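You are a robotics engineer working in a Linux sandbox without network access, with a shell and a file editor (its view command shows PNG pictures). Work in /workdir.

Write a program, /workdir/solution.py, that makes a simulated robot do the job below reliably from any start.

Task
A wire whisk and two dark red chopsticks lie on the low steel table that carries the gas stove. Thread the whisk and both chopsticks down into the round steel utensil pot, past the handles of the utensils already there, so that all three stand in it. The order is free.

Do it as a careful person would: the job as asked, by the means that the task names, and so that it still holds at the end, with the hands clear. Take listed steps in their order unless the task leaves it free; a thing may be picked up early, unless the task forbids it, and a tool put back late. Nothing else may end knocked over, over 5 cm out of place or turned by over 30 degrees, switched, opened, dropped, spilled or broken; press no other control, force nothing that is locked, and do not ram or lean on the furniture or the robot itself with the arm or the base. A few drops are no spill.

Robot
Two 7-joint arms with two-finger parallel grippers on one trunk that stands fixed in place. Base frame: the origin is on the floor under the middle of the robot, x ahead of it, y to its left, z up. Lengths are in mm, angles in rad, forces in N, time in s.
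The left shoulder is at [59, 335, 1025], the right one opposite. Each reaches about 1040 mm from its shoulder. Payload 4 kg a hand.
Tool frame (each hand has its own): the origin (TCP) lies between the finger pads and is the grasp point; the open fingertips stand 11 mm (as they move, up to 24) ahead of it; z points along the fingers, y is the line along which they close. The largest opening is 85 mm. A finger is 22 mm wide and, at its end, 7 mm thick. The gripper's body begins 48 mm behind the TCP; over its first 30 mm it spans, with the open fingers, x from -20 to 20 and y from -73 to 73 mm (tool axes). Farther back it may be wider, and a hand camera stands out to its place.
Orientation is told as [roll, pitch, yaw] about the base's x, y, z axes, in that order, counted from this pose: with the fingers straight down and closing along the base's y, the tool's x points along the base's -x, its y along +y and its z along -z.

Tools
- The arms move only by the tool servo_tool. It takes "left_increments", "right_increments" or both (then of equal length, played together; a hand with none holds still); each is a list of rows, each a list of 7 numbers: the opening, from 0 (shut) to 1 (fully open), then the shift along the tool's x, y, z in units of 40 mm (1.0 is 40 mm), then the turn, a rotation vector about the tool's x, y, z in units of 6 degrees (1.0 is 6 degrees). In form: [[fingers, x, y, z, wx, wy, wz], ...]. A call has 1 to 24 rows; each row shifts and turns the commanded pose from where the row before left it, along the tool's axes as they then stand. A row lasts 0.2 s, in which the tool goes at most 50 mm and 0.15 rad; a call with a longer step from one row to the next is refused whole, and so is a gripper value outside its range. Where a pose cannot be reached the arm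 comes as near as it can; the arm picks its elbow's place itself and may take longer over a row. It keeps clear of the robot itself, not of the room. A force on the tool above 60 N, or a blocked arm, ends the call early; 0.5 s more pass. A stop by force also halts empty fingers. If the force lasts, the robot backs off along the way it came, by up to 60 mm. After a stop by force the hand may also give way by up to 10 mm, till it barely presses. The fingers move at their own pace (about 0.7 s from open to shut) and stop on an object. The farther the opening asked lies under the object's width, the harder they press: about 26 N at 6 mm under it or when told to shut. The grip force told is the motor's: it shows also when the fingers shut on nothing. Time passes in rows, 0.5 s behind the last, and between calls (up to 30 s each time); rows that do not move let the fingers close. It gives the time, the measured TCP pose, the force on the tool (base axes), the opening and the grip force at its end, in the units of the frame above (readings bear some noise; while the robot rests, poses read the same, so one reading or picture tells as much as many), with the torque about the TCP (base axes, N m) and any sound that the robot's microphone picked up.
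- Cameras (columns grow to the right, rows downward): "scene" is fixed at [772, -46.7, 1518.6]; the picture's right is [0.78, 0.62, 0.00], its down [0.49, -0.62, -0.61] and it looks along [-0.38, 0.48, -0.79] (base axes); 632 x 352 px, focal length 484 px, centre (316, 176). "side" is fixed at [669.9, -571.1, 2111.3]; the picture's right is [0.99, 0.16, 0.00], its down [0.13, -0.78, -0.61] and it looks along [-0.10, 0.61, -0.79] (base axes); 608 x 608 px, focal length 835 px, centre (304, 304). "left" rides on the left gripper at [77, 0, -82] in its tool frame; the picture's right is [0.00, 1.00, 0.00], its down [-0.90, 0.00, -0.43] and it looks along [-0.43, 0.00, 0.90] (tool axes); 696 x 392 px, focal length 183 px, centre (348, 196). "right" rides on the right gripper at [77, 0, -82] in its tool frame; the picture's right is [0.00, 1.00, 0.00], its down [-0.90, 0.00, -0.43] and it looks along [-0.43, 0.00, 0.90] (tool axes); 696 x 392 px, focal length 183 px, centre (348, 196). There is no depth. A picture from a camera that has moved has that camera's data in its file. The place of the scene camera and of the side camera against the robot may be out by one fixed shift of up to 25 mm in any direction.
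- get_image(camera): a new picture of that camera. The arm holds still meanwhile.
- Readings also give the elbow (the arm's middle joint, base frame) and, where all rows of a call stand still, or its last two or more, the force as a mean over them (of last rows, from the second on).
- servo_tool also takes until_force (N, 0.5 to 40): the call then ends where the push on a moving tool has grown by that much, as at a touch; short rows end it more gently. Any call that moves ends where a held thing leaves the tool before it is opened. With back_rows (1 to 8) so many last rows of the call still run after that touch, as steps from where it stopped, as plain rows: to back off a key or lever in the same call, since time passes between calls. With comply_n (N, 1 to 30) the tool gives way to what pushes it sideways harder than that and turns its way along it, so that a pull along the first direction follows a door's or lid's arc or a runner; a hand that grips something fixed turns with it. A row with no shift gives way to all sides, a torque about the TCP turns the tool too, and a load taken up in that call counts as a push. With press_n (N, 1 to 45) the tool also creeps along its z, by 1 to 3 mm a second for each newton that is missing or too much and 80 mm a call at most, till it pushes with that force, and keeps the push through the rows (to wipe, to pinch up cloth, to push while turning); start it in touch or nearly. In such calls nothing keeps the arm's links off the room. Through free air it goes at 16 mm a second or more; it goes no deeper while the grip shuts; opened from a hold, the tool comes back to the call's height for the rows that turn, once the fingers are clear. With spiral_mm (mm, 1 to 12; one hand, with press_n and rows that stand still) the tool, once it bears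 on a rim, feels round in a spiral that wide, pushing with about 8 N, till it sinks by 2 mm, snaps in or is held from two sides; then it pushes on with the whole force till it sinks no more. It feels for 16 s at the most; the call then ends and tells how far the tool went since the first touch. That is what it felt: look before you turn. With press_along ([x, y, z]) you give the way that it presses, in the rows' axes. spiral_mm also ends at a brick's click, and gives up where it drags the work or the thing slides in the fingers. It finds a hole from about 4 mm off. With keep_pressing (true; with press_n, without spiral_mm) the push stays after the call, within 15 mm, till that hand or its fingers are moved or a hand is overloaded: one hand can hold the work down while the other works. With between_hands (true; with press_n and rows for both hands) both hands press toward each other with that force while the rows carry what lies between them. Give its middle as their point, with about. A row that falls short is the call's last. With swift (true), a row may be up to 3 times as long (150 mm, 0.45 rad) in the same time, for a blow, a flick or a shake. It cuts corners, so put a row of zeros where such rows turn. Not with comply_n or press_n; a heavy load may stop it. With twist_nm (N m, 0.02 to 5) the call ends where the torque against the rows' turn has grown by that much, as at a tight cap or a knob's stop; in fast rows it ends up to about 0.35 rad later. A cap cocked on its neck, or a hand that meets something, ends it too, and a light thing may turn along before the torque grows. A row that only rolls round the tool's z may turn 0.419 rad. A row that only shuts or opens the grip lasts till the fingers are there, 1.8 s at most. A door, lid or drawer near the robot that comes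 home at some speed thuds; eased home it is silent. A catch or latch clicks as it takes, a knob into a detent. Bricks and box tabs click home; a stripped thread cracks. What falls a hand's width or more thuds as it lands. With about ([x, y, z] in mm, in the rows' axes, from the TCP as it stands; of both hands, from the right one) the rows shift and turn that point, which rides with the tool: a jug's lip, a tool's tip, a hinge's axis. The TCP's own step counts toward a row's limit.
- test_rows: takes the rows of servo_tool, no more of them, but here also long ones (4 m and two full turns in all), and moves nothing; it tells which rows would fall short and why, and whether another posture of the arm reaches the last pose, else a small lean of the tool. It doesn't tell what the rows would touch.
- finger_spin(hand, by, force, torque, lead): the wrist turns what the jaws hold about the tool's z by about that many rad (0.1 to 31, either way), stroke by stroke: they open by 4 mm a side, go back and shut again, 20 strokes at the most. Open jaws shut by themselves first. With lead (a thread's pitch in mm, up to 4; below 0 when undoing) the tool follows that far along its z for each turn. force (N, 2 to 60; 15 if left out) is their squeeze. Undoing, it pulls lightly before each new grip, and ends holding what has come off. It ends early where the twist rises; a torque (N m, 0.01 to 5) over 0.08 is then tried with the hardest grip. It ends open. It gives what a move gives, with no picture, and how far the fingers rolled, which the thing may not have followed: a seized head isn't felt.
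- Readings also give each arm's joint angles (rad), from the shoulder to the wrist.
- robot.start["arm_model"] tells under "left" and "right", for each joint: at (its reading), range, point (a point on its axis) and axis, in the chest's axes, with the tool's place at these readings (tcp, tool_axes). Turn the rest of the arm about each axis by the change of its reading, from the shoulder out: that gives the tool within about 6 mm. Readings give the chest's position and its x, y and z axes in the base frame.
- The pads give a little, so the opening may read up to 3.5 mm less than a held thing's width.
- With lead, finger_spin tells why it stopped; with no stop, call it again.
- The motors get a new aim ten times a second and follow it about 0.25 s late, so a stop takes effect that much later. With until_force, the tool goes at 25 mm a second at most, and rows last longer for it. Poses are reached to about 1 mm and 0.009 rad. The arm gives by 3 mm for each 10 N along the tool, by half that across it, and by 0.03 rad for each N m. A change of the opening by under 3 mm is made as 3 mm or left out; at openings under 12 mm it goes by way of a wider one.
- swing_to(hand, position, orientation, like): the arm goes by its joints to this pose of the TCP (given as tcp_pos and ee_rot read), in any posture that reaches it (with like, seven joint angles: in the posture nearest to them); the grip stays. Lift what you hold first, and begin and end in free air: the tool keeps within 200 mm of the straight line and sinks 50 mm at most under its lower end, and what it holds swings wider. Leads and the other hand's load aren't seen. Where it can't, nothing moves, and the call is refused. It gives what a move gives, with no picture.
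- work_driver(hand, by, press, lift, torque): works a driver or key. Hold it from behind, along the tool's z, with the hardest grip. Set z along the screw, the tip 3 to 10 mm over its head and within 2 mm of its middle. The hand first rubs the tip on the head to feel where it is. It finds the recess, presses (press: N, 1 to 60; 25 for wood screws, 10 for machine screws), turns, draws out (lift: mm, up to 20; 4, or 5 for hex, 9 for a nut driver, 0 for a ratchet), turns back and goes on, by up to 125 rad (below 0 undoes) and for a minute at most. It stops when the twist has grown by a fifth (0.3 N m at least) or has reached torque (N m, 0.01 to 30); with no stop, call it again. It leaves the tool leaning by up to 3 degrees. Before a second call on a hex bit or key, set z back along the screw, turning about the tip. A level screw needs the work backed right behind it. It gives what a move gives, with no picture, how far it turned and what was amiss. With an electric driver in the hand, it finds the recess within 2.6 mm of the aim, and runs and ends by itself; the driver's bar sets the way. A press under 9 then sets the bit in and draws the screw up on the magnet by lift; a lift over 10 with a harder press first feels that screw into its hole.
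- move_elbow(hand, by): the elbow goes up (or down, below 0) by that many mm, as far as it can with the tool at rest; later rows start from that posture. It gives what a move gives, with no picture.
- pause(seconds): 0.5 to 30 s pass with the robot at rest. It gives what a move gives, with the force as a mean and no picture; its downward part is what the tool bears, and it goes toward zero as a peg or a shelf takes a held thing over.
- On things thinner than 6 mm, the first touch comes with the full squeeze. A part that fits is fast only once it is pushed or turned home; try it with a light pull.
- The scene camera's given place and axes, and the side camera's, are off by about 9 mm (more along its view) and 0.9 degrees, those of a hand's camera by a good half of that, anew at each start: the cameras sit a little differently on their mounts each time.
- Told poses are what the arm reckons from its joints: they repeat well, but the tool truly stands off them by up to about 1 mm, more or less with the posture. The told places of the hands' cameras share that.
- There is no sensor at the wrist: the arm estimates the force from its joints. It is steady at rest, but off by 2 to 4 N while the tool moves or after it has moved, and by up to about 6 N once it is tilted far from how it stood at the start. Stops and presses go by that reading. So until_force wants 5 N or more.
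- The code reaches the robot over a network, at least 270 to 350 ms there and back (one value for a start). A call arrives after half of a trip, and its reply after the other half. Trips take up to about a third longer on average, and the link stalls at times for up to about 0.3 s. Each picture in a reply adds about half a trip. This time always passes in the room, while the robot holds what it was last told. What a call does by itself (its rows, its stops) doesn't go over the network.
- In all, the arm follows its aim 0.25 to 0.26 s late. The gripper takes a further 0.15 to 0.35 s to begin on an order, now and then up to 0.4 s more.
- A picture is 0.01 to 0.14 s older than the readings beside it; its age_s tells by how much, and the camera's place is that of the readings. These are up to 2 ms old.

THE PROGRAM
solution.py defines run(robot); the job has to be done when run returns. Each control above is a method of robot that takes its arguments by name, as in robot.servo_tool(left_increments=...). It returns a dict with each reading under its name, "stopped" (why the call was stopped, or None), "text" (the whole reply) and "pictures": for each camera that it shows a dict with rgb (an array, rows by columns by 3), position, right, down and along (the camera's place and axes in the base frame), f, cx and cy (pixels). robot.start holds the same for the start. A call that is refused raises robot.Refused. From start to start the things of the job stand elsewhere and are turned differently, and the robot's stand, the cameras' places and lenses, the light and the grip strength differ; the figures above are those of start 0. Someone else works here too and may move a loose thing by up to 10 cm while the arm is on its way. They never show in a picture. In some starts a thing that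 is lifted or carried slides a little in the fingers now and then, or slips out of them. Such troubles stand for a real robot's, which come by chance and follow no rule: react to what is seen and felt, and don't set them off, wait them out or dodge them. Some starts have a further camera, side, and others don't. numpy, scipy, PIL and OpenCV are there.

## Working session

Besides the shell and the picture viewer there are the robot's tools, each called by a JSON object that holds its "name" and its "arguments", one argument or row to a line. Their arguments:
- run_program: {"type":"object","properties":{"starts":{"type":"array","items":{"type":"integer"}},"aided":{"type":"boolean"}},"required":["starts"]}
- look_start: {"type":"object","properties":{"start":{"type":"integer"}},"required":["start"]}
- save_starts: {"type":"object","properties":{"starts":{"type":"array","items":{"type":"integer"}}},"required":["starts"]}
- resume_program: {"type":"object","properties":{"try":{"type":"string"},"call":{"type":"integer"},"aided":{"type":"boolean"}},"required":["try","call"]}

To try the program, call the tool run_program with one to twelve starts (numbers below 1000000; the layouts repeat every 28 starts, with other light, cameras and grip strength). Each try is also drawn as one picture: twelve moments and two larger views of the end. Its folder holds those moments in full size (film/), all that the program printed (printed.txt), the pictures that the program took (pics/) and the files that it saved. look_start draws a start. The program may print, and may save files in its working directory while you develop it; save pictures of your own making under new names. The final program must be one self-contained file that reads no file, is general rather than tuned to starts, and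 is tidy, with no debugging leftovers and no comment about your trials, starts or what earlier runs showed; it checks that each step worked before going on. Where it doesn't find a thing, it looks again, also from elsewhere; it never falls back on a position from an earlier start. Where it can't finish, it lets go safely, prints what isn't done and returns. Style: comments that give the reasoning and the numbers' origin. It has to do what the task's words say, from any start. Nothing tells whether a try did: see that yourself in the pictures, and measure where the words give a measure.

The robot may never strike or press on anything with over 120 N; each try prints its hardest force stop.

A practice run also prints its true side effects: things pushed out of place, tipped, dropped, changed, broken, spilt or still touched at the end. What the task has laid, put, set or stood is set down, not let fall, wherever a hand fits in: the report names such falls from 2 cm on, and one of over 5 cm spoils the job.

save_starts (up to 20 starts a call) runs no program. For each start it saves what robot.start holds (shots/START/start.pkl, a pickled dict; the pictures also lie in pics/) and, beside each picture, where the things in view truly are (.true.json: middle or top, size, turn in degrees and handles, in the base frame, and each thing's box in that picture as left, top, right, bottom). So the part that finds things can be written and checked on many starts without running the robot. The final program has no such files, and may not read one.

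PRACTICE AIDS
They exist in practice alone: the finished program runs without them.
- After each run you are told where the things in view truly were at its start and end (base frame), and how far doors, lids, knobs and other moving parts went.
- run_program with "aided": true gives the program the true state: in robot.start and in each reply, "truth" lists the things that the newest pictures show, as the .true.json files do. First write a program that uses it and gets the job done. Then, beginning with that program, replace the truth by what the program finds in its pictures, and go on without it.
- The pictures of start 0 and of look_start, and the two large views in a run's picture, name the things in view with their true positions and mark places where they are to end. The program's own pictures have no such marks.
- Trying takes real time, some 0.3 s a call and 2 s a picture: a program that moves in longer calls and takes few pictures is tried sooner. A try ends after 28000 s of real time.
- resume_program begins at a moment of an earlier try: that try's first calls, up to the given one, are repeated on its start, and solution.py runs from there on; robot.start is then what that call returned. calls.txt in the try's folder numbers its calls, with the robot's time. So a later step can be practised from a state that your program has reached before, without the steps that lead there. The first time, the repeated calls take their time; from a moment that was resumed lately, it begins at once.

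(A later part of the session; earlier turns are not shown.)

```bash
cd /workdir; cat src/m6_job.py
```

```text
# ---------------------------------------------------------------- the job

# Views of the bay in its frame: the camera's place, the point in the picture's middle, and the
# heading of the picture's top. The fingers hide the lower part of a picture, so the point lies
# at the near edge of what is wanted. The turns between them also show how the camera is mounted.
HIGH_VIEWS = [((-20, 130, 470), (150, 150, 0), 10),
              ((300, 200, 500), (330, 240, 0), 20),
              ((200, 300, 500), (250, 330, 0), -50)]
POT_VIEW = ((340, 230, 430), (330, 240, 0), 20)
TABLE_VIEWS = [((200, 240, 380), (200, 290, 0), -90),
               ((150, 190, 330), (70, 190, 0), 0),
               ((190, 80, 330), (190, 40, 0), 90)]
CORNER_VIEWS = [((-60, 80, 300), (20, 100, 0), 20),
                ((-40, 260, 380), (30, 250, 0), -20),
                ((400, 60, 400), (400, 60, 0), 10),
                ((380, 220, 480), (400, 260, 0), 0)]


def viewing(place, target, up):
    """The tool pose that puts the camera at a place and the target in its picture's middle."""
    along = unit(np.subtract(target, place))
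    return pose(axes(along, np.cross(along, up)), place) @ np.linalg.inv(CAMERA)


class Job:
    def __init__(self, robot):
        self.robot, self.body = robot, Body(robot)
        self.world = None
        self.mounts = dict.fromkeys(HANDS, pose())      # each hand camera against its told place
        self.busy = None        # the hand that is out over the table
        self.done = []          # the kinds of what stands in the pot

    # ------------------------------------------------------------ looking

    def look(self, hand):
        view = View(self.robot.get_image(camera=hand)["pictures"][hand], self.body.tool(hand), self.body.width(hand))
        view.pose = view.told @ self.mounts[hand]
        return view

    def rise(self, hand):
        """Straight up from the start, where a hand may hang right beside the wok's handle,
        till the fingers are 500 mm over the table or the wrist nears the hood."""
        body = self.body
        tool, wrist = body.tool(hand), np.array([(0, 0, z, 50) for z in (-230, -270, -310)])
        tools = shifted(np.tile(tool, (12, 1, 1)), np.outer(np.linspace(0, self.world.table + 500 - tool[2, 3], 12), Z))
        q, arrived = body.arms[hand].inverse(tools, np.tile(body.joints(hand), (12, 1)))
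        gaps = body.gap(hand, q, wrist, alone=True)
        clear = np.cumprod(arrived & (gaps >= min(gaps[0], 10))).sum()
        if clear > 1 and tools[-1, 2, 3] > tool[2, 3]:
            body.line(hand, tools[clear - 1], until_force=15)

    def park(self, hand):
        """Up before its own shoulder and off to the side, out of the other arm's way."""
        shoulder = self.body.arms[hand].shoulder
        side = np.sign(shoulder[1])
        options = list(itertools.product((20, 35, 50, 70, 90), (380, 450), (170, 60)))
        try:
            self.body.go(hand, [pose(turn(Z, 180 + side * heading) @ TOOL_DOWN,
                                     shoulder + turn(Z, side * heading) @ [reach, 0, height])
                                for heading, reach, height in options],
                         [abs(heading - 35) / 40 - height / 100 for heading, _, height in options])
        except Setback as setback:
            print("The %s arm stays where it is: %s." % (hand, setback))

    def use(self, hand):
        if self.busy == other(hand):
            self.park(self.busy)
        self.busy = hand

    def tour(self, hand, stops):
        """Pictures from about these places, as far as the arm gets to them; it may stay back
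        toward its shoulder and turn the picture."""
        self.use(hand)
        self.body.fingers(hand, FULL_OPENING)
        views, shoulder = [], local(self.world.bay, self.body.arms[hand].shoulder)
        options = list(itertools.product((0, -15, 15, -35, 35), (0, 45, 100, 170)))
        for place, target, heading in stops:
            back = unit((shoulder - place) * [1, 1, 0]) + 0.4 * Z
            try:
                self.body.go(hand, [self.world.bay @ viewing(place + back * off, target, turn(Z, heading + twist) @ X)
                                    for twist, off in options], [abs(twist) / 20 + off / 35 for twist, off in options])
                views.append(self.look(hand))
            except Setback:
                continue
        return views

    def find_bay(self):
        """From the pictures of the start; failing that, from new ones with the hands a little higher."""
        body, pictures = self.body, self.robot.start["pictures"]
        for _ in range(3):
            bay = rough_bay([View(picture, width=body.width(camera) if camera in HANDS else None)
                             for camera, picture in pictures.items()])
            if bay is not None:
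                return bay
            for hand in HANDS:
                body.line(hand, shifted(body.tool(hand), 50 * Z), until_force=10)
            pictures = {camera: self.robot.get_image(camera=camera)["pictures"][camera] for camera in pictures}
        raise Setback("the table beside the stove was not found")

    def find_room(self):
        """Each hand in turn looks at the bay, first from above all that may stand in it. Its
        views tell how its camera is mounted, and then place the furniture to about 2 mm."""
        body = self.body
        world = self.world = body.world = World(self.find_bay())
        middle = apply(world.bay, (300, 200, 300))
        order = sorted(HANDS, key=lambda hand: np.linalg.norm(body.arms[hand].shoulder - middle))
        for hand in order:
            self.rise(hand)
        self.busy, exact = order[1], []
        for hand in order + order[:1]:      # the nearer hand has a second go if its first gave too little
            if hand in body.hands:
                continue
            views = self.tour(hand, HIGH_VIEWS)
            if world.pot is None:
                if not views or not place_furniture(world, views):
                    continue
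                world.doubt = 12
            views += self.tour(hand, [POT_VIEW] + TABLE_VIEWS)
            if len(views) < 4:
                continue
            self.mounts[hand] = mount_error(views)
            for view in views:
                view.pose = view.told @ self.mounts[hand]
            if place_furniture(world, exact + views):
                world.doubt, exact = 0, exact + views
                body.hands.append(hand)
        if not body.hands:
            raise Setback("the utensil pot was not found")

    def missing(self, lying=()):
        """The kinds of what neither stands in the pot nor is among these lying items."""
        return list((collections.Counter(WANTED) - collections.Counter(self.done + [item.kind for item in lying])).elements())

    def survey(self):
        """Finds what lies on the table; where something is unaccounted for, it also looks into
        the corners, and then with the other hand."""
        world, views = self.world, []
        hands = sorted(self.body.hands, key=lambda hand: hand != self.busy)
        for hand, stops in [(hand, stops) for hand in hands for stops in (TABLE_VIEWS, CORNER_VIEWS)]:
            views += self.tour(hand, stops)
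            if len(views) > 1:
                world.lying = find_lying(world, views)
                if not self.missing(world.lying):
                    break

    # ------------------------------------------------------------ at the table

    def come_to(self, hand, q, item, opening):
        """Travels to the start of the way in and looks again from there, since somebody may
        have moved the item. Gives the shift from where it was thought to lie to where it lies."""
        self.use(hand)
        self.body.fingers(hand, opening)
        self.body.travel(hand, q)
        shift = lying_shift(self.world, self.look(hand), item)
        if shift is None:
            raise Setback("the %s is no longer where it was" % item.kind)
        return shift

    def reach_down(self, hand, tool, ease):
        """Along the fingers to a pose at the table. The table's height is known to about 2 mm
        only, so for a thin thing the fingertips feel for it and then ease off by some mm."""
        body, ahead = self.body, tool[:3, 2]
        body.line(hand, shifted(tool, -APPROACH * ahead))
        if body.feel(hand, shifted(tool, -8 * ahead), 8, step=15) > 3:
            raise Setback("something is in the way down")
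        if not ease:
            body.feel(hand, tool, 5)
            return
        left = body.feel(hand, shifted(tool, 7 * ahead), 5, expected=10, step=2)
        if not 1 < left < 12:
            raise Setback("the table is not where it was seen")
        body.line(hand, shifted(body.tool(hand), Z * ease))

    def back_out(self, hand, tool):
        """Back along the fingers to the start of the way in to a pose; tells whether it was stopped."""
        now = self.body.tool(hand)
        left = APPROACH + (now[:3, 3] - tool[:3, 3]) @ now[:3, 2]
        return self.body.line(hand, shifted(now, -left * now[:3, 2]), step=15)

    def nudge(self, item, hand, q, tool, push):
        """Pushes an item away from what keeps the hand from it; the next survey shows the outcome."""
        shift = self.come_to(hand, q, item, 0.0)
        try:
            self.reach_down(hand, shift @ tool, 1.3 if item.kind == "chopstick" else 0)
            self.body.feel(hand, shifted(self.body.tool(hand), shift[:3, :3] @ push), 8, step=4)
        finally:
            self.back_out(hand, shifted(shift @ tool, push))

    def pick(self, item, hand, q, tool, in_hand):
        """Takes an item and lifts it; gives the tool's pose at the grip."""
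        body, opening = self.body, OPENINGS[item.kind]
        tool = self.come_to(hand, q, item, opening) @ tool
        try:
            self.reach_down(hand, tool, 0.8 if item.kind == "chopstick" else 0)
            body.fingers(hand, 0.0)
            low, high = (30, 58) if item.kind == "whisk" else (4, 8)
            if not low < body.width(hand) < high:
                raise Setback("the fingers shut to %.1f mm on the %s" % (body.width(hand), item.kind))
        except Setback:
            body.fingers(hand, opening)
            self.back_out(hand, tool)
            raise
        gripped = body.tool(hand)
        body.held[hand] = in_hand.moved(np.linalg.inv(gripped) @ tool)
        self.world.lying.remove(item)
        self.back_out(hand, tool)
        return gripped

    def lay_back(self, hand, q, gripped):
        """Lays the held item down where it was taken. If it has swivelled, its end meets the table
        first, and the repeated pushes turn it flat again."""
        body = self.body
        body.travel(hand, q)
        body.line(hand, shifted(gripped, -APPROACH * gripped[:3, 2]))
        body.feel(hand, gripped, 8, expected=3)
        self.let_go(hand)
        self.back_out(hand, gripped)

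    def let_go(self, hand):
        item, self.body.held[hand] = self.body.held[hand], None
        self.body.fingers(hand, OPENINGS[item.kind])

    # ------------------------------------------------------------ at the pot

    def measure(self, hand):
        """Looks at how the hand holds its item, which may slide and swivel between the pads;
        tells how far its lower end has strayed."""
        body, before = self.body, self.body.held[hand]
        if body.lost(hand):
            raise Setback("the %s slipped out of the fingers" % before.kind)
        view = self.look(hand)
        fit, least = (held_whisk, 0.17) if before.kind == "whisk" else (held_chopstick, 0.35)
        seen, score = fit(view, before.moved(view.tool))
        if score > least:
            body.held[hand] = seen.moved(np.linalg.inv(view.tool))
        return np.linalg.norm(body.held[hand].ends[0] - before.ends[0])

    def hover(self, hand, slot):
        """Brings the held item over the pot's mouth; gives the tool pose that stands it in the slot,
        or None if the hand does not get there."""
        body = self.body
        for _ in range(3):
            plan = plan_setting(body, hand, body.held[hand], slot, body.joints(hand))
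            if plan is None:
                return None
            body.travel(hand, plan[1])
            before = body.held[hand]
            strayed = self.measure(hand)
            if strayed < 20:
                break
        # What is left is made up for by a shift, for which the plan has room.
        return shifted(plan[2], apply(plan[2], before.ends[0]) - apply(plan[2], body.held[hand].ends[0]))

    def lower(self, hand, tool, way):
        """Feels the held item down a way of shifts from a pose, and on for the floor, in case
        the item has slid up. Gives the height of the first touch over that pose."""
        body, up = self.body, self.world.pot[:3, :3] @ SLOT_AXIS
        body.line(hand, shifted(tool, way[0]))
        if all(body.feel(hand, shifted(tool, step), 5) < 3 for step in way[1:3]):
            body.feel(hand, shifted(tool, -25 * up), 5, expected=33)
        return (body.tool(hand)[:3, 3] - tool[:3, 3]) @ up

    def set_in(self, hand):
        """Stands the held item on the pot's floor and lets go. Where a handle blocks the way,
        it comes out again and tries the next slot."""
        body, world = self.body, self.world
        kind, up, touches = body.held[hand].kind, world.pot[:3, :3] @ SLOT_AXIS, []
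        self.measure(hand)
        for slot in SLOTS[kind]:
            tool = self.hover(hand, slot)
            if tool is None:
                continue
            way = descent(world, kind, slot)
            height = self.lower(hand, tool, way)
            # Two touches at one height are the floor too: the item has slid down in the fingers.
            on_floor = height < 12 or height < 35 and any(abs(height - touch) < 3 for touch in touches)
            touches.append(height)
            view = self.look(hand)
            if on_floor and not body.lost(hand) and hidden_by_pot(view, body.held[hand].moved(view.tool)):
                break
            body.follow(hand, [shifted(tool, step) for step in way[2::-1] if step @ up > height], 15)
            self.measure(hand)
        else:
            raise Setback("the %s found no way down to the pot's floor" % kind)
        body.line(hand, shifted(body.tool(hand), up))
        self.let_go(hand)
        now = body.tool(hand)
        body.line(hand, shifted(now, -60 * now[:3, 2]), step=10)
        world.standing.append(STANDING[kind])
        self.look(hand)
        self.done.append(kind)

    # ------------------------------------------------------------ the whole job

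    def transfer(self, item, hand, q, tool, in_hand):
        gripped = self.pick(item, hand, q, tool, in_hand)
        try:
            self.set_in(hand)
        except Setback:
            if self.body.lost(hand):
                self.body.held[hand] = None
            else:
                self.lay_back(hand, q, gripped)
            raise

    def next_step(self):
        """The whisk goes first, while the gap in the pot is still wide. Gives (action, item, plan) or None."""
        for kind in PROFILES:
            for action, planner in ((self.transfer, plan_pick), (self.nudge, plan_nudge)):
                for item in self.world.lying:
                    plan = item.kind == kind and planner(self.body, item)
                    if plan:
                        return action, item, plan
        return None

    def work(self):
        """Every round begins with a new survey, so that whatever was moved, missed or has slipped
        out is taken from where it now lies."""
        self.find_room()
        idle = 0
        for _ in range(20):
            self.survey()
            self.done = [kind for kind in PROFILES for _ in range(min(
                self.done.count(kind), WANTED.count(kind) - [item.kind for item in self.world.lying].count(kind)))]
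            step = self.next_step()
            if step is None:
                idle += 1
                if idle == 2 or not self.missing():
                    break
                continue
            action, item, plan = step
            try:
                action(item, *plan)
            except Setback as setback:
                print("Looking again: %s." % setback)
                self.body.failed.append(plan[2])
                if any(self.body.held.values()):
                    raise
        self.park(self.busy)


def run(robot):
    job = Job(robot)
    try:
        job.work()
    except (Setback, robot.Refused) as trouble:
        print("Stopped: %s." % trouble)
    missing = job.missing()
    print("Not in the pot: %s." % ", ".join(missing) if missing else "All three stand in the pot.")
```

```bash
cd /workdir; cat src/m5a_view.py src/m5b_room.py src/m5c_items.py
```

```text
# ---------------------------------------------------------------- pictures

def finger_mask(shape, width):
    """1 where a hand camera sees past its own fingers. Their outline was read from pictures,
    in px from the middle column, shut and open; it has 10 px to spare for the mount's error."""
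    shut = np.array([(-5, 204), (32, 204), (52, 250), (115, 275), (260, 392), (-5, 392)])
    wide = np.array([(62, 222), (102, 222), (160, 285), (228, 295), (320, 392), (50, 392)])
    outline = shut + (wide - shut) * min(width / FULL_OPENING, 1)
    mask = np.ones(shape, np.float32)
    for side in (-1, 1):
        cv2.fillPoly(mask, [(outline * [side, 1] + [shape[1] / 2, 0]).astype(np.int32)], 0)
    mask[335:] = 0      # the palm
    return mask


class View:
    """A picture and where it was taken from; a hand's camera also has its tool's pose and opening."""

    def __init__(self, picture, tool=None, width=None):
        self.rgb = np.asarray(picture["rgb"], np.uint8)
        self.told = pose(axes(picture["along"], np.array(picture["right"])), picture["position"])
        self.pose, self.tool = self.told, tool
        self.focal, self.centre = picture["f"], np.array([picture["cx"], picture["cy"]]) - 0.5
        shape = self.rgb.shape[:2]
        self.free = np.ones(shape, np.float32) if width is None else finger_mask(shape, width)
        # On the logarithm, an edge in the shade counts as much as one in the light.
        self.log = np.log(self.rgb.astype(np.float32) + 12)
        self.fields = {}

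    def pixels(self, points):
        seen = local(self.pose, points)
        depth = np.where(seen[..., 2:] > 20, seen[..., 2:], np.nan)
        return np.nan_to_num(seen[..., :2] / depth * self.focal + self.centre, nan=-99)

    def sample(self, image, pixels):
        """An image's values between its pixels, zero outside it."""
        flat = pixels.reshape(-1, 2).astype(np.float32)
        block = np.r_[flat, np.zeros((-len(flat) % 1024, 2), np.float32)].reshape(-1, 1024, 2)
        values = cv2.remap(image, block, None, cv2.INTER_LINEAR)
        return values.reshape(-1, *image.shape[2:])[:len(flat)].reshape(pixels.shape[:-1] + image.shape[2:])

    def sees(self, points):
        return self.sample(self.free, self.pixels(points)) > 0.99

    def without(self, solids):
        """A copy that leaves out what convex solids cover, each given by points on it."""
        cover = np.zeros(self.free.shape, np.uint8)
        for solid in solids:
            pixels = self.pixels(solid)
            pixels = pixels[(pixels != -99).all(1)].round().astype(np.int32)
            if len(pixels):
                cv2.fillConvexPoly(cover, cv2.convexHull(pixels), 1)
        view = copy.copy(self)
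        view.free, view.fields = self.free * (cv2.dilate(cover, np.ones((5, 5))) == 0), {}
        return view

    def support(self, feature, points, directions, blur):
        """For each point, how clearly a feature runs through it in its direction (up to 1),
        and whether the view has the point at all."""
        if (feature, blur) not in self.fields:
            self.fields[feature, blur] = np.dstack(
                [cv2.GaussianBlur(feature(self.log), (0, 0), blur) * self.free[..., None], self.free])
        pixels = self.pixels(points)
        run = self.pixels(points + directions) - pixels
        angle = 2 * np.arctan2(run[..., 1], run[..., 0])
        field = self.sample(self.fields[feature, blur], pixels)
        return field[..., 0] * np.cos(angle) + field[..., 1] * np.sin(angle), field[..., 2]


def edges(image):
    """Edges of a colour image as (cos, sin) of twice their direction, which makes dark-to-light
    and light-to-dark alike. The length tends to 1 for a step well over the grain."""
    smooth = cv2.GaussianBlur(image, (0, 0), 0.8)
    gx, gy = (cv2.Sobel(smooth, cv2.CV_32F, dx, 1 - dx, scale=1 / 8) for dx in (1, 0))
    field = np.dstack([(gy * gy - gx * gx).mean(2), (-2 * gx * gy).mean(2)])
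    slope = np.sqrt((gx * gx + gy * gy).mean(2))[..., None]
    return field / (slope * (slope + 0.06) + 1e-6)


def red_lines(image):
    """Like edges, for thin red lines. The mix of the channels is zero on grey steel at any
    brightness and nearly so on wood; lacquer gives 0.6, and still 0.1 in a gleam."""
    red = cv2.GaussianBlur(image @ np.float32([1, -1.8, 0.8]), (0, 0), 1.8)
    xx, yy, xy = (cv2.Sobel(red, cv2.CV_32F, dx, 2 - dx, scale=1 / 4) for dx in (2, 0, 1))
    field = np.dstack([xx - yy, 2 * xy])
    return field / (np.linalg.norm(field, axis=2, keepdims=True) + 0.01)


def sharp_steps(image):
    """Like edges, for lines that run about upright in the picture, but by sharpness rather than
    strength: the outline of polished steel is faint and sharp, its gleams are strong and soft."""
    def sideways(field, width):
        return cv2.GaussianBlur(field, (0, 0), width, sigmaY=0.1)

    slope = cv2.Sobel(cv2.GaussianBlur(image, (0, 0), 0.6, sigmaY=6), cv2.CV_32F, 1, 0, ksize=1, scale=0.5)
    peak = np.maximum(((slope - sideways(slope, 2)) * np.sign(slope)).mean(2), 0)
    return np.dstack([-peak / (peak + 0.006 + 0.5 * sideways(abs(slope).mean(2), 3)), 0 * peak])


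class Pattern:
    """Where a feature shows on a shape: lines (from, to, weight) in the shape's own frame,
    cut into points. A weight under zero marks where the feature must not show."""

    def __init__(self, feature, spacing, lines):
        points, directions, weights = [], [], []
        for a, b, weight in lines:
            span = np.subtract(b, a)
            n = int(np.linalg.norm(span) / spacing) + 1
            points += [a + span * (i + 0.5) / n for i in range(n)]
            directions += [unit(span)] * n
            weights += [weight] * n
        self.feature, self.points, self.directions = feature, np.array(points), np.array(directions)
        self.weights = np.array(weights) / np.maximum(weights, 0).sum()

    def score(self, views, frames, blur=1):
        """For a stack of poses, the mean support over the views that see each point."""
        points, directions = apply(frames, self.points), self.directions @ frames[:, :3, :3].transpose(0, 2, 1)
        total, count = np.sum([view.support(self.feature, points, directions, blur) for view in views], 0)
        return total / np.maximum(count, 1) @ self.weights

    def search(self, views, frame, low, high, cell, yaws):
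        """Tries the shape on a frame's plane at all places from low to high and at all yaws;
        gives the best pose at each yaw and its score. The pictures are laid flat at a few
        heights, so that each point of the pattern is one shifted copy of a flat picture."""
        reach = int(np.hypot(*self.points.T[:2]).max() / cell) + 1
        xs, ys = (np.arange(a - reach * cell, b + reach * cell, cell / 2) for a, b in zip(low, high))
        levels, fields = np.round(self.points[:, 2] / (4.5 * cell)), {}
        for level in set(levels):
            height = self.points[levels == level, 2].mean()
            grid = apply(frame, np.stack(np.broadcast_arrays(xs, ys[:, None], height), -1))
            total, count = 0, 0
            for view in views:
                seen = cv2.erode(view.sees(grid).astype(np.float32), np.ones((5, 5)))[..., None]
                total, count = total + self.feature(view.sample(view.log, view.pixels(grid))) * seen, count + seen
            field = cv2.GaussianBlur(total / np.maximum(count, 1), (0, 0), 1.5)[::2, ::2]
            fields[level] = field[..., 0] + 1j * field[..., 1]
        rows, columns = np.subtract(field.shape[:2], 2 * reach)
        frames, scores = [], []
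        for yaw in yaws:
            cells = np.round(self.points @ turn(Z, yaw).T / cell).astype(int) + reach
            runs = self.directions @ turn(Z, yaw).T @ [1, -1j, 0]
            score = sum(fields[level][j:j + rows, i:i + columns] * np.complex64(weight)
                        for (i, j, _), level, weight in zip(cells, levels, self.weights * runs ** 2)).real
            j, i = np.unravel_index(np.argmax(score), score.shape)
            frames.append(frame @ upright((xs[2 * (i + reach)], ys[2 * (j + reach)], 0), yaw))
            scores.append(score[j, i])
        return np.array(frames), np.array(scores)

    def fit(self, views, frame, spread, blurs=(2, 1, 0.6)):
        """The best pose near a frame, and its score. spread is the doubt in the frame's place (mm)
        and turn (degrees), along its own axes. Guesses are drawn in a cloud that follows the
        best of them and shrinks, while the pictures are sharpened."""
        mean, cloud = np.zeros(6), np.eye(6)
        for blur in np.repeat(blurs, 4):
            guesses = RNG.multivariate_normal(mean, cloud, 250)
            scores = self.score(views, frame @ small_moves(guesses * spread), blur)
            best = guesses[np.argsort(0.002 * (guesses ** 2).sum(1) - scores)[:25]]
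            cloud = np.cov(best.T) + 0.15 * cloud
            mean = best.mean(0)
        frames = frame @ small_moves(mean[None] * spread)
        return frames[0], self.score(views, frames)[0]


def small_moves(steps):
    """A stack of poses from shifts (mm) and rotation vectors (degrees)."""
    moves = np.tile(np.eye(4), (len(steps), 1, 1))
    moves[:, :3, 3], moves[:, :3, :3] = steps[:, :3], Rotation.from_rotvec(np.radians(steps[:, 3:])).as_matrix()
    return moves


# The open pads' edges in the tool frame, read from pictures: inner face, then the side that
# faces the camera.
PADS = Pattern(edges, 3, [(np.multiply(a, (1, side, 1)), np.multiply(b, (1, side, 1)), weight)
                          for side in (-1, 1) for a, b, weight in [
    ((-10.5, 42.6, -26.4), (-10.5, 42.6, 8), 1), ((-9.5, 42.6, 9), (9.5, 42.6, 9), 1),
    ((10.5, 44.4, -26.4), (10.5, 44.4, 9), 1), ((10.5, 49.4, -26.4), (10.5, 49.4, 9), 1),
    ((10.5, 43.6, 9), (10.5, 49.4, 9), 2), ((10.5, 43.6, -26.4), (10.5, 49.4, -26.4), 2)]])


def pads_in_camera(views):
    """The point between the open pads in the camera's frame, as seen and as told.
    In the median of the views only the fingers stay sharp."""
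    still = copy.copy(views[0])
    still.log, still.free = np.median([view.log for view in views], 0), np.ones_like(still.free)
    still.pose, still.fields = np.linalg.inv(still.tool) @ still.told, {}
    seen, _ = max((PADS.fit([still], pose(), (4, 4, 5, 0.4, 0.4, 0.4), (4, 2, 1, 0.6)) for _ in range(4)),
                  key=lambda fit: fit[1])
    middle = PADS.points.mean(0)
    return local(still.pose, apply(seen, middle)), local(still.pose, middle)


def mount_error(views):
    """How a hand camera really sits against its told place, as a pose in its own frame. The arm's
    poses are good to 1 mm, so the right mount is the one under which the open fingers show where
    they are, and the rays to features shared by two pictures meet."""
    sift, features = cv2.SIFT_create(contrastThreshold=0.015, enable_precise_upscale=True), []
    for view in views:
        spots, looks = sift.detectAndCompute(cv2.cvtColor(view.rgb, cv2.COLOR_RGB2GRAY), view.free.astype(np.uint8))
        if len(spots) > 10:
            rays = np.c_[(np.array([spot.pt for spot in spots]) - view.centre) / view.focal, np.ones(len(spots))]
            features.append((view, rays, np.sqrt(looks / (looks.sum(1, keepdims=True) + 1e-9))))
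    pads_seen, pads_told = pads_in_camera(views)

    def mount(x):
        rotation = Rotation.from_rotvec(x * 0.01).as_matrix()       # x in usual errors
        return pose(rotation, pads_told - rotation @ pads_seen)

    def misses(x, a, b, rays_a, rays_b):
        between = np.linalg.inv(a.told @ mount(x)) @ b.told @ mount(x)
        essential = np.cross(np.eye(3), unit(between[:3, 3])) @ between[:3, :3]
        line_a, line_b = rays_b @ essential.T, rays_a @ essential
        return a.focal * (rays_a * line_a).sum(1) / np.sqrt((line_a[:, :2] ** 2 + line_b[:, :2] ** 2).sum(1))

    x, pairs = np.zeros(3), []
    for (a, rays_a, looks_a), (b, rays_b, looks_b) in itertools.combinations(features, 2):
        found = [(m.queryIdx, m.trainIdx) for m, runner_up in cv2.BFMatcher().knnMatch(looks_a, looks_b, k=2)
                 if m.distance < 0.8 * runner_up.distance]
        if found and np.linalg.norm(a.told[:3, 3] - b.told[:3, 3]) > 30:
            rays = rays_a[[i for i, _ in found]], rays_b[[j for _, j in found]]
            near = abs(misses(x, a, b, *rays)) < 8
            pairs.append((a, b, rays[0][near], rays[1][near]))
    for scale in (2, 0.7, 0.3):         # px; gleams move between views and must not count
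        x = optimize.least_squares(lambda x: np.concatenate([misses(x, *pair) for pair in pairs] + [0.3 * x]),
                                   x, loss="cauchy", f_scale=scale).x
    return mount(x)


# ---------------------------------------------------------------- finding the furniture

TABLE_HEIGHT = 680      # over the floor; only the first, rough search relies on it

# Edges that show clearly in pictures, in each shape's own frame.
BAY = Pattern(edges, 40, [(a, b, 1) for a, b in [
    ((-30, -6, 117), (650, -6, 117)), ((0, -50, 116), (650, -50, 116)),     # worktop: side, seam
    ((-30, -5, 78), (600, -5, 78)), ((-32, -450, 117), (-32, -6, 117)),     # lower side, front
    ((-1, -450, 116), (-1, -6, 116)),                                       # front seam
    ((0, 3, 0), (650, 3, 0)), ((680, 3, 0), (680, 400, 0)),                 # table: side, back
    ((2, 3, 5), (2, 600, 5)), ((15, 3, 4), (15, 375, 4)),                   # lip
    ((55, 367, 149), (460, 367, 149)), ((40, 375, 38), (460, 375, 38)),     # stove: side
    ((51, 370, 154), (51, 800, 154)), ((462, 370, 154), (462, 500, 154))]])  # front, back
BLOCK_CORNERS = np.array([[(x, y, z) for x, z in BLOCK_OUTLINE] for y in (-BLOCK_HALF, BLOCK_HALF)])
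BLOCK = Pattern(edges, 15, [(*BLOCK_CORNERS[:, i], 1) for i in range(3)]
                + [(*side[i:i + 2], 1) for side in BLOCK_CORNERS for i in range(3)])
RIM = np.array([turn(Z, angle) @ [POT_RADIUS - 2, 0, POT_RIM] for angle in range(0, 361, 10)])
POT = Pattern(edges, 15, [(a, b, 1) for a, b in zip(RIM, RIM[1:])] + [(a, b, 0.5) for a, b, _ in HANDLES])


def rough_bay(views):
    """The bay's pose to about 30 mm, from all places and headings in front of the robot, or None."""
    frames, scores = BAY.search(views, pose(place=Z * TABLE_HEIGHT), (0, -1000), (1000, 700), 8,
                                np.arange(-90, 90, 1.5))
    return frames[np.argmax(scores)] if scores.max() > 0.17 else None


def find_in_bay(views, bay, pattern):
    """The pose of the block or the pot, and its score."""
    frames, _ = pattern.search(views, bay, (50, 40), (640, 340), 5, range(0, 360, 5))
    return pattern.fit(views, frames[np.argmax(pattern.score(views, frames, 2))], (4, 4, 0, 0, 0, 4))


def place_furniture(world, views):
    """Puts the bay, the block and the pot where the views show them; tells whether they do.
    A right fit scores 0.3 to 0.5."""
    frames, scores = BAY.search(views, world.bay, (-48, -48), (48, 48), 4, np.arange(-3, 3.1, 0.5))
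    bay, score = BAY.fit(views, frames[np.argmax(scores)], (3, 3, 4, 0, 0, 0.4))
    (block, block_score), (pot, pot_score) = (find_in_bay(views, bay, shape) for shape in (BLOCK, POT))
    if min(score, block_score, pot_score) < 0.22:
        return False
    world.bay, world.block, world.pot = bay, block, pot
    return True


# ---------------------------------------------------------------- finding the items

MODELS = {kind: Item.lying(kind, np.zeros(2), 0, 0) for kind in PROFILES}      # in a frame on the table


def lengthwise(item, stations, share, beside, weight):
    """Lines along an item, at a share of its radius plus some mm to the side (along y)."""
    points = item.at(stations) + np.outer(item.radius(stations) * share + beside, Y)
    return [(a, b, weight) for a, b in zip(points, points[1:])]


def chopstick_lines(offsets, beyond):
    """Lines that run along a chopstick and, unlike the table's edges, not beyond its ends."""
    return [line for stations, weight in (([1, 219], 1), ([-beyond, -1], -1), ([221, 220 + beyond], -1))
            for beside in offsets for line in lengthwise(MODELS["chopstick"], stations, 0, beside, weight)]


def whisk_lines():
    """The whisk is filled with edges that run along it, its handle's gleams and its wires,
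    and has bare table round it. Its two ends and the ferrule give edges across."""
    item, handle, wires = MODELS["whisk"], [16, 116], [140, 176, 216, 237, 262, 280]
    lines = [(item.at(s) - Y * item.radius(s), item.at(s) + Y * item.radius(s), 2) for s in (13, 120, 129, 284)]
    for side in (-1, 1):
        lines += lengthwise(item, handle, side * 0.9, 0, 1) + lengthwise(item, handle, side * 0.3, 0, 0.5)
        lines += lengthwise(item, wires, side * 0.9, 0, 1) + lengthwise(item, wires, side * 0.4, 0, 0.5)
        lines += lengthwise(item, handle, side, side * 12, -0.7) + lengthwise(item, wires, side, side * 7, -1)
        lines += lengthwise(item, [-12, 8], 0, side * 7, -1) + lengthwise(item, [292, 310], 0, side * 10, -1)
    return lines


LYING = {"whisk": Pattern(edges, 8, whisk_lines()), "chopstick": Pattern(red_lines, 4, chopstick_lines([0], 45))}
CLOSE_BY = dict(LYING, chopstick=Pattern(red_lines, 4, chopstick_lines([0], 10)))
CHOPSTICK_SIDES = Pattern(edges, 4, chopstick_lines([-2.7, 2.7], 10))
# Bare table scores up to 0.16 with either pattern, the whisk 0.24 or more, a chopstick 0.32.
LEAST_SCORE = {"whisk": 0.185, "chopstick": 0.22}


def box_points(low, high):
    return np.stack(np.meshgrid(*np.linspace(low, high, 12).T), -1).reshape(-1, 3)


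def ball_points(balls):
    return np.concatenate([balls[:, :3] + way * balls[:, 3:] for way in np.r_[np.eye(3), -np.eye(3)]])


def furniture_solids(world):
    """What borders on the bay's bare table, and the slit at its side."""
    window = (-100, -250, 0), (700, 600, 200)
    boxes = [np.clip(box, *window) for box in FURNITURE if box[0][2] < 200] + [((0, -20, 0), (680, 5, 0))]
    return [apply(world.bay, box_points(*box)) for box in boxes]


def bay_solids(world):
    """The block, the pot, and the space over the pot that things standing in it may take."""
    in_pot = [np.r_[RIM, RIM * [1, 1, 0]], np.r_[RIM, RIM * [1.7, 1.7, 2]]]
    in_pot += [ball_points(np.array([(*a, radius), (*b, radius)])) for a, b, radius in HANDLES + HEADS]
    return [apply(world.block, BLOCK_CORNERS.reshape(-1, 3))] + [apply(world.pot, solid) for solid in in_pot]


def find_lying(world, views):
    """The chopsticks and the whisk that lie in the bay. What is found is blanked out, so that it
    is not found twice; for the whisk, which is mere edges, so is all furniture."""
    def find(kind, cell, yaws):
        frames, scores = LYING[kind].search(views, world.bay, (0, 5), (620, 375), cell, yaws)
        return LYING[kind].fit(views, frames[np.argmax(scores)], (5, 2, 0, 0, 0, 1.5))

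    items, views = [], [view.without(bay_solids(world)) for view in views]
    for _ in range(WANTED.count("chopstick")):
        frame, score = find("chopstick", 3, np.arange(0, 180, 1.5))
        if score < LEAST_SCORE["chopstick"]:
            break
        # The red fades toward the thin end; the sides' edges tell the ends better.
        frame, _ = CHOPSTICK_SIDES.fit(views, frame, (8, 0.5, 0, 0, 0, 0.2), (1, 0.6))
        items.append(MODELS["chopstick"].moved(frame))
        views = [view.without([ball_points(items[-1].balls() + [0, 0, 0, 1])]) for view in views]
    views = [view.without(furniture_solids(world)) for view in views]
    frame, score = find("whisk", 4, np.arange(0, 360, 4))
    return items + [MODELS["whisk"].moved(frame)] * int(score >= LEAST_SCORE["whisk"])


def lying_shift(world, view, item):
    """The small move from where an item was found to where a close view shows it, or None if
    it no longer lies there. One view tells the place along the item less well than the
    survey did, so that is only checked."""
    view, pattern = view.without(bay_solids(world)), CLOSE_BY[item.kind]
    found = pose(axes(Z, item.along), [*item.middle[:2], world.table])
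    seen, _ = pattern.fit([view], found, (5, 4, 0, 0, 0, 2.5) if item.kind == "whisk" else (0, 3, 0, 0, 0, 1.5))
    seen = seen @ pose(place=-local(found, seen[:3, 3])[0] * X)
    slides = np.arange(-100, 101, 4)
    frames = seen @ small_moves(np.outer(slides, np.eye(6)[0]))
    shares = view.sees(apply(frames, pattern.points[pattern.weights > 0])).mean(1)
    if shares[slides == 0] < 0.25:      # too little of it shows to tell
        return pose()
    merits = pattern.score([view], frames) - LEAST_SCORE[item.kind] * shares - abs(slides) / 5000
    shift = seen @ np.linalg.inv(found)
    strayed = np.linalg.norm(apply(shift, item.ends) - item.ends, axis=1).max()
    return shift if merits.max() > 0 and abs(slides[np.argmax(merits)]) < 18 and strayed < 18 else None


# ---------------------------------------------------------------- seeing what the hand holds
# A held item runs from the fingers up the middle of the hand camera's picture.

def facing(view, item, s):
    """A frame on an item's axis with x along it and z toward the camera."""
    across = unit(np.cross(view.pose[:3, 3] - item.at(s), item.along))
    return pose(axes(np.cross(item.along, across), item.along), item.at(s))


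def held_whisk(view, item):
    """The whisk as it shows near where it is thought to be, and the fit's score. The handle's
    outline gives its distance and direction, the start of the wires its place along itself."""
    frame, spread = facing(view, item, 200), np.array([6, 1.5, 4, 0, 5, 5])
    own, stations = item.moved(np.linalg.inv(frame)), np.arange(90, 20, -2)
    first = stations[(view.pixels(item.at(stations))[:, 1] > 15).sum() - 1]     # still in the picture
    lines = []
    for side in (-1, 1):
        for outside, weight in ((0, 1), (2, -0.8)):
            lines += lengthwise(own, [first, 112], 0, side * (10.2 + outside), weight)
            lines.append((own.at(128) + Y * side * (6.3 + outside), own.at(165) + Y * side * (10.6 + outside), weight / 2))
        lines += [(*(own.at(part) + [0, side * y, 4]), weight)
                  for y in (1.2, 3.5) for part, weight in (([127, 134], 1), ([119, 126], -1))]
    pattern = Pattern(sharp_steps, 2, lines)
    # Gleams give false fits close to the right one, so the fit starts from several good guesses.
    guesses = RNG.normal(size=(6000, 6)) * (spread > 0)
    frames, unlikely = frame @ small_moves(guesses * spread), 0.004 * (guesses ** 2).sum(1)
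    starts = np.argsort(unlikely - pattern.score([view], frames, 1.5))[:6]
    fits = [pattern.fit([view], frames[i], spread / 4, (1, 0.6)) for i in starts]
    seen, score = fits[np.argmax([score for _, score in fits] - unlikely[starts])]
    return own.moved(seen), score


def red_share(view, item, stations):
    """How clearly these stations of an item show as a red line: 0.7 if they do, else about 0."""
    support, seen = view.support(red_lines, item.at(stations), item.along, 1)
    return support.sum() / max(seen.sum(), 1)


def held_chopstick(view, item):
    """Like held_whisk. The red line tells how the stick points sideways. How far it has swivelled
    between the pads shows only if that brings its tip into the picture; else it is left as it was."""
    grip = (apply(view.tool, Z * fingertip(6)) - item.ends[0]) @ item.along
    frame = facing(view, item, grip)
    own = item.moved(np.linalg.inv(frame))
    frame, score = Pattern(red_lines, 3, [(-95 * X, -30 * X, 1)]).fit([view], frame, (0, 0.7, 0, 0, 0, 4), (4, 2, 1))
    near, far = view.pixels(apply(frame, [-30 * X, -95 * X]))
    rows = np.arange(int(near[1]), 2, -1)
    line = np.c_[near[0] + (far[0] - near[0]) * (rows - near[1]) / (far[1] - near[1]), rows]
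    end = rows[np.argmax(np.cumsum(-view.sample(red_lines(view.log), line)[:, 0] - 0.25))]
    swivels = frame @ small_moves(np.outer(np.arange(-40, 50, 0.5), -np.eye(6)[4]))
    tips = view.pixels(apply(swivels, own.ends[:1]))[:, 0, 1]
    if end > 8 or view.pixels(apply(frame, own.ends[0]))[1] > end:
        frame = swivels[np.argmin(abs(tips - end))]
    return own.moved(frame), score


def hidden_by_pot(view, item):
    """Whether the lower part of a held item is out of sight, as it is behind the pot's wall.
    A whisk in sight scores over 0.2, a hidden one 0.15 at most."""
    if item.kind == "whisk":
        return held_whisk(view, item)[1] < 0.2
    return red_share(view, item, np.arange(0, 110, 3)) < 0.3
```

```bash
cd /workdir; cat dev/rec.py dev/data.py dev/lg.py; ls runs; ls runs/013_start0 runs/013_start0/pics | head -80
```

```text
import pickle, time, traceback
class Rec:
    def __init__(s,r):
        s.r=r; s.start=r.start; s.Refused=r.Refused; s.log=[('start',{},r.start)]
    def __getattr__(s,name):
        f=getattr(s.r,name)
        def call(**kw):
            rep=f(**kw); s.log.append((name,kw,rep))
            if name!='get_image':
                h=kw.get('hand') or ('left' if 'left_increments' in kw else 'right')
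                if rep.get('stopped') and 'as much as was asked' not in rep['stopped']:
                    print('  #%d'%(len(s.log)-1),name[:5],h[0],'t%.0f'%rep['t'],np.round(rep[h+'_tcp_pos'],1).tolist(),'F',np.round(rep[h+'_force']).astype(int).tolist(),'w',rep[h+'_width'],kw.get('until_force',''),(rep.get('stopped') or '')[:90])
            return rep
        return call
JOB=[]
def _n(): return '#%d'%(len(JOB[0].robot.log)-1)
def _it(x): return '%s%s'%(x.kind[:2],local(JOB[0].world.bay,x.ends)[:,:2].round().astype(int).tolist())
def _held(x): return 'p%.1f y%.1f tip%s'%(np.degrees(np.arcsin(-x.along[2])),np.degrees(np.arcsin(-x.along[1])),x.ends[0].round().astype(int).tolist())
def _fr(f): return '(%.1f %.1f %.1f|%.1f)'%(*f[:3,3],np.degrees(np.arctan2(f[1,0],f[0,0])))
def _wrap(name,show,cls=None,before=False):
    f=getattr(cls,name) if cls else globals()[name]
    def g(*a,**k):
        if before: print(_n(),name,show(None,*a))
        r=f(*a,**k)
        if not before: print(_n(),name,show(r,*a))
        return r
    setattr(cls,name,g) if cls else globals().__setitem__(name,g)
_init=Job.__init__
def _i(s,r): _init(s,r); JOB[:]=[s]
Job.__init__=_i
_wrap('place_furniture',lambda r,w,v:'%s n%d '%(r,len(v))+(' '.join([_fr(w.bay),_fr(np.linalg.inv(w.bay)@w.block),_fr(np.linalg.inv(w.bay)@w.pot)]) if r else ''))
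_wrap('find_lying',lambda r,w,v:'n%d '%len(v)+' '.join(map(_it,r)))
_wrap('lying_shift',lambda r,w,v,it:None if r is None else (np.cross(it.along,apply(r,it.ends)-it.ends)[:,2]).round(1).tolist())
for _k in ('held_whisk','held_chopstick'):
    _wrap(_k,lambda r,v,it:'%s -> %s %.2f w%.1f'%(_held(it.moved(np.linalg.inv(v.tool))),_held(r[0].moved(np.linalg.inv(v.tool))),r[1],JOB[0].body.width(JOB[0].busy)))
_wrap('lower',lambda r,*a:'%.1f'%r,Job)
_wrap('hidden_by_pot',lambda r,*a:r)
for _k in ('pick','nudge'): _wrap(_k,lambda r,s,it,h,*a:_it(it)+' '+h,Job,True)
_wrap('lay_back',lambda *a:'',Job,True)
_run=run
def run(robot):
    import sys
    out=sys.stdout; sys.stdout=open('trace.txt','w',buffering=1)
    r=Rec(robot)
    try: _run(r)
    except Exception: print(traceback.format_exc())
    finally:
        pickle.dump(r.log,open('log.pkl','wb'))
        print('calls',len(r.log),'t',[x[2]['t'] for x in r.log if 't' in x[2]][-1],'cpu %.0f'%time.process_time())
        sys.stdout=out
from off import *
from lg import *
import os
G=load_src(['m1_geom.py','m2_world.py','m3_motion.py','m4_plan.py','m5a_view.py']+[m for m in ['m5b_room.py','m5c_items.py','m6_job.py'] if os.path.exists('/workdir/src/'+m)]); globals().update(G)
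RUNS=['009_start1','011_start2','011_start3','011_start4','012_start3','012_start5','012_start6','012_start8','012_start11','012_start13','012_start17']
def views(run):
    L=load(run); out=[]; last=L[0][2]
    for i,(n,kw,rep) in enumerate(L):
        if 'left_tcp_pos' in rep: last=rep
        for c,p in rep.get('pictures',{}).items():
            v=View(p,None,last[c+'_width'] if c in HANDS else None); v.cam=c; v.i=i; v.truth=rep.get('truth'); v.reading=last
            if c in HANDS:
                v.width=last[c+'_width']; v.tool=pose(Rotation.from_euler('xyz',last[c+'_ee_rot']).as_matrix()@TOOL_DOWN,last[c+'_tcp_pos'])
            out.append(v)
    return out
def world(run): return true_world(G,truth(int(run.split('start')[1])))
def calibrated(run,redo=False):
    V=views(run); f=f'/workdir/v/mount_{run}.pkl'
    if redo or not os.path.exists(f):
        pickle.dump({h:mount_error([v for v in V if v.cam==h and v.width>84 and v.i>2][:7]) for h in HANDS},open(f,'wb'))
    M=pickle.load(open(f,'rb'))
    for v in V:
        if v.cam in M: v.pose=v.told@M[v.cam]
    return V,M
def fm(M): return np.degrees(Rotation.from_matrix(M[:3,:3]).as_rotvec()).round(2).tolist(),M[:3,3].round(1).tolist()
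def overlay(v,W,items=(),gamma=0.75,scale=1,mask=False):
    im=(255*(cv2.cvtColor(v.rgb,cv2.COLOR_RGB2BGR)/255.)**gamma).astype(np.uint8)
    if mask: im[v.free==0]=im[v.free==0]//2+np.array([60,0,60],np.uint8)
    im=cv2.resize(im,None,fx=scale,fy=scale,interpolation=cv2.INTER_CUBIC)
    def dots(P,c):
        for p in v.pixels(P):
            if 0<=p[0]<v.rgb.shape[1] and 0<=p[1]<v.rgb.shape[0]: cv2.circle(im,tuple(int(round((x+.5)*scale-.5)) for x in p),0 if scale<2 else 1,c,-1)
    if W is not None:
        for E,F,c in ((BAY,W.bay,(0,255,0)),(BLOCK,W.block,(255,255,0)),(POT,W.pot,(0,255,255))):
            dots(apply(F,E.points),c)
    for it in items: dots(it.ends,(255,0,255))
    cv2.putText(im,'%s %d'%(getattr(v,'cam',''),getattr(v,'i',0)),(5,15),0,.5,(0,0,255))
    return im
KIND={'whisk':'whisk','red lacquer chopstick':'chopstick'}
def true_items(T,up=False):
    out={}
    for t in T:
        k=KIND.get(t['name'])
        if k and t['foot_top_z'][1]<760: out[tuple(t['centre'])]=Item.lying(k,np.array(t['centre']),np.radians(t['yaw']+(0 if k=='whisk' else 180)),680)
    res=[]
    for it in out.values():
        if all(r.kind!=it.kind or np.linalg.norm(r.middle-it.middle)>3 for r in res): res.append(it)
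    return res
def surveys(run):
    """groups of three consecutive open-hand views"""
    V,M=calibrated(run); out=[]; cur=[]
    for v in V:
        if v.cam in HANDS and v.width>80 and v.i>8:
            if cur and cur[-1].cam!=v.cam: out.append(cur); cur=[]
            cur.append(v)
        elif v.cam in HANDS and cur: out.append(cur); cur=[]
    if cur: out.append(cur)
    return [g[-3:] for g in out]
def err(A,B,at=(0,0,0)):
    E=np.linalg.inv(A)@B
    return '(%5.1f %5.1f %5.1f |%5.1f)'%(*(apply(E,at)-at),np.degrees(np.arctan2(E[1,0],E[0,0])))
YOFF=0
def held(run):
    """(view, true item in base frame, lower end first)"""
    V,M=calibrated(run); out=[]; L=load(run)
    for v in V:
        if v.cam not in HANDS or not (3<v.width<8 or 30<v.width<55) or v.i<30: continue
        kind='whisk' if v.width>20 else 'chopstick'
        T=[t for t in v.truth if KIND.get(t['name'])==kind]
        for j in (1,2):
            if v.i+j<len(L) and L[v.i+j][0]=='get_image': T+=[t for t in L[v.i+j][2]['truth'] if KIND.get(t['name'])==kind]
        T=[t for t in T if np.linalg.norm(local(v.tool,t['centre'])-[55,0,40])<80]
        if not T: continue
        t=min(T,key=lambda t:abs(local(v.tool,t['centre'])[1])); c=np.array(t['centre'])
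        if kind=='whisk':
            j=max(j for j in range(v.i) if L[j][0]=='servo_tool' and v.cam+'_increments' in L[j][1] and L[j][1][v.cam+'_increments'][0]==[0.0]*7)
            Rg=Rotation.from_euler('xyz',L[j][2][v.cam+'_ee_rot']).as_matrix()@TOOL_DOWN
            B=axes(c-t['handles'][0],v.tool[:3,:3]@Rg.T@Z)   # x: up, z: along
            hp=np.array(t['handles'][0]); c=c-7.3*B[:,0]+YOFF*B[:,1]
        a=unit(c-t['handles'][0]) if kind=='whisk' else unit(apply(v.tool,[-7,0,20.5])-c)
        l=PROFILES[kind][0][-1]
        out.append((v,Item(kind,c-a*l/2,c+a*l/2)))
    return out
import pickle,numpy as np,cv2,sys
def load(run): return pickle.load(open(f'/workdir/runs/{run}/log.pkl','rb'))
def pic(L,i): return list(L[i][2]['pictures'].values())[0]
def bgr(p,gamma=0.75): return (255*(cv2.cvtColor(p['rgb'],cv2.COLOR_RGB2BGR)/255.)**gamma).astype(np.uint8)
def grid(ims,cols,out='/workdir/v/a.png'):
    H=max(i.shape[0] for i in ims); W=max(i.shape[1] for i in ims)
    ims=[cv2.copyMakeBorder(i,0,H-i.shape[0],0,W-i.shape[1],0) for i in ims]
    while len(ims)%cols: ims.append(np.zeros_like(ims[0]))
    cv2.imwrite(out,np.vstack([np.hstack(ims[i:i+cols]) for i in range(0,len(ims),cols)]))
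003_start1
004_start1
005_start1
006_start1
007_start1
008_start1
008_start12
009_start1
010_start1
011_start2
011_start3
011_start4
012_start0
012_start11
012_start13
012_start17
012_start3
012_start5
012_start6
012_start8
013_start0
013_start1
runs/013_start0:
calls.txt
film
film.png
log.pkl
pics
printed.txt
solution.py
trace.txt

runs/013_start0/pics:
000_left.json
000_left.png
000_right.json
000_right.png
000_scene.json
000_scene.png
000_side.json
000_side.png
014_left.json
014_left.png
019_left.json
019_left.png
025_left.json
025_left.png
032_left.json
032_left.png
039_left.json
039_left.png
046_left.json
046_left.png
050_left.json
050_left.png
065_right.json
065_right.png
069_right.json
069_right.png
073_right.json
073_right.png
078_right.json
078_right.png
083_right.json
083_right.png
086_right.json
086_right.png
091_right.json
091_right.png
100_right.json
100_right.png
103_right.json
103_right.png
107_right.json
107_right.png
120_left.json
120_left.png
127_left.json
127_left.png
132_left.json
132_left.png
136_left.json
136_left.png
140_left.json
140_left.png
147_left.json
147_left.png
152_left.json
152_left.png
158_left.json
158_left.png
163_left.json
163_left.png
167_left.json
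167_left.png
172_left.json
172_left.png
187_left.json
187_left.png
192_left.json
192_left.png
196_left.json
```

```bash
cd /workdir; cat runs/013_start0/trace.txt; echo; cat runs/013_start1/trace.txt; cat runs/013_start0/printed.txt | head
```

```text
#18 place_furniture True n3 (563.5 139.3 679.0|44.5) (345.2 136.8 0.0|0.7) (434.3 266.8 0.0|5.2)
#36 place_furniture True n7 (566.8 141.1 681.5|45.0) (345.1 135.7 0.0|0.0) (435.0 266.0 0.0|-2.0)
#68 place_furniture True n14 (566.2 140.5 680.7|44.9) (345.4 135.7 0.0|-0.0) (435.3 265.3 0.0|-0.1)
#81 find_lying n3 ch[[20, 130], [240, 130]] ch[[20, 50], [240, 51]] wh[[14, 388], [201, 167]]
#81 pick wh[[14, 388], [201, 167]] left
#92 lying_shift [-0.9, 4.4]
#98 held_whisk p23.9 y-0.0 tip[173, 1, 89] -> p30.9 y5.4 tip[154, 19, 108] 0.16 w40.8
#102 held_whisk p23.9 y-0.0 tip[173, 1, 89] -> p30.7 y0.8 tip[158, 3, 109] 0.22 w39.5
#106 held_whisk p30.7 y0.8 tip[158, 3, 109] -> p41.1 y0.5 tip[133, 1, 137] 0.25 w39.5
#110 held_whisk p41.1 y0.5 tip[133, 1, 137] -> p42.0 y1.4 tip[135, 3, 140] 0.27 w39.5
#115 lower -5.8
#116 held_whisk p42.0 y1.4 tip[135, 3, 140] -> p43.3 y2.8 tip[129, 6, 140] 0.15 w39.5
#116 hidden_by_pot True
#133 find_lying n3 ch[[21, 131], [241, 131]] ch[[21, 50], [241, 51]]
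#133 pick ch[[21, 131], [241, 131]] left
#138 lying_shift [-0.5, -0.3]
  #144 servo l t338 [474.3, 233.0, 752.0] F [1, -1, 0] w 0.0  stopped in row 5 (left hand): the held thing left the tool; the commanded pose is now the 
Looking again: the chopstick slipped out of the fingers.
#159 find_lying n3 ch[[21, 50], [241, 51]] ch[[243, 151], [23, 157]]
#159 pick ch[[243, 151], [23, 157]] left
#167 lying_shift [0.3, 0.0]
#174 held_chopstick p40.0 y-0.1 tip[140, -1, 147] -> p59.0 y0.4 tip[93, 2, 187] 0.79 w6.0
#174 lay_back 
  #175 swing l t409 [442.3, 240.4, 776.2] F [-1, -2, 0] w 0.0  stopped (left hand): the held thing left the tool; the commanded pose is now the measured 
Looking again: a swing ended early: stopped (left hand): the held thing left the tool; the commanded pose is now the measured one.
Stopped: a swing ended early: stopped (left hand): the held thing left the tool; the commanded pose is now the measured one.
Not in the pot: chopstick, chopstick.
calls 176 t 408.7 cpu 37

#19 place_furniture True n3 (499.1 -247.9 690.1|0.1) (346.5 134.9 0.0|-0.9) (438.4 265.5 0.0|-1.0)
#36 place_furniture True n7 (501.1 -247.9 682.3|-0.1) (344.5 134.9 0.0|-0.4) (434.3 265.1 0.0|-0.1)
#66 place_furniture True n14 (499.7 -248.6 680.8|-0.0) (345.6 135.1 0.0|-0.3) (435.7 265.4 0.0|1.6)
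#80 find_lying n3 ch[[19, 130], [239, 130]] ch[[96, 50], [316, 53]] wh[[293, 247], [5, 227]]
#80 pick wh[[293, 247], [5, 227]] right
#88 lying_shift [0.1, -1.6]
#94 held_whisk p12.3 y-0.3 tip[185, -1, 51] -> p14.0 y-0.2 tip[183, -1, 58] 0.34 w40.7
#98 held_whisk p14.0 y-0.2 tip[183, -1, 58] -> p16.8 y1.6 tip[180, 7, 68] 0.25 w40.7
#103 lower -4.3
#104 held_whisk p16.8 y1.6 tip[180, 7, 68] -> p18.1 y-6.1 tip[160, -21, 67] 0.16 w40.3
#104 hidden_by_pot True
#122 find_lying n3 ch[[22, 132], [242, 130]] ch[[98, 50], [318, 52]]
#122 pick ch[[22, 132], [242, 130]] right
#127 lying_shift [-1.8, -0.3]
#134 held_chopstick p20.5 y0.2 tip[174, 1, 90] -> p20.5 y0.0 tip[174, 0, 90] 0.64 w6.1
#139 held_chopstick p20.5 y0.0 tip[174, 0, 90] -> p20.5 y0.2 tip[174, 2, 90] 0.72 w6.1
#144 lower -1.6
#145 hidden_by_pot True
#162 find_lying n3 ch[[99, 50], [319, 52]]
#162 nudge ch[[99, 50], [319, 52]] right
#165 lying_shift [0.4, 0.5]
#186 find_lying n3 ch[[318, 53], [99, 74]]
#186 pick ch[[318, 53], [99, 74]] left
#194 lying_shift [0.2, 1.7]
#201 held_chopstick p30.0 y0.1 tip[160, 0, 118] -> p30.0 y0.0 tip[160, 0, 118] 0.83 w6.1
#207 held_chopstick p30.0 y0.0 tip[160, 0, 118] -> p30.0 y0.3 tip[160, 2, 118] 0.82 w6.1
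#212 lower -2.3
#213 hidden_by_pot True
#231 find_lying n3 
All three stand in the pot.
calls 235 t 546.6 cpu 42
```

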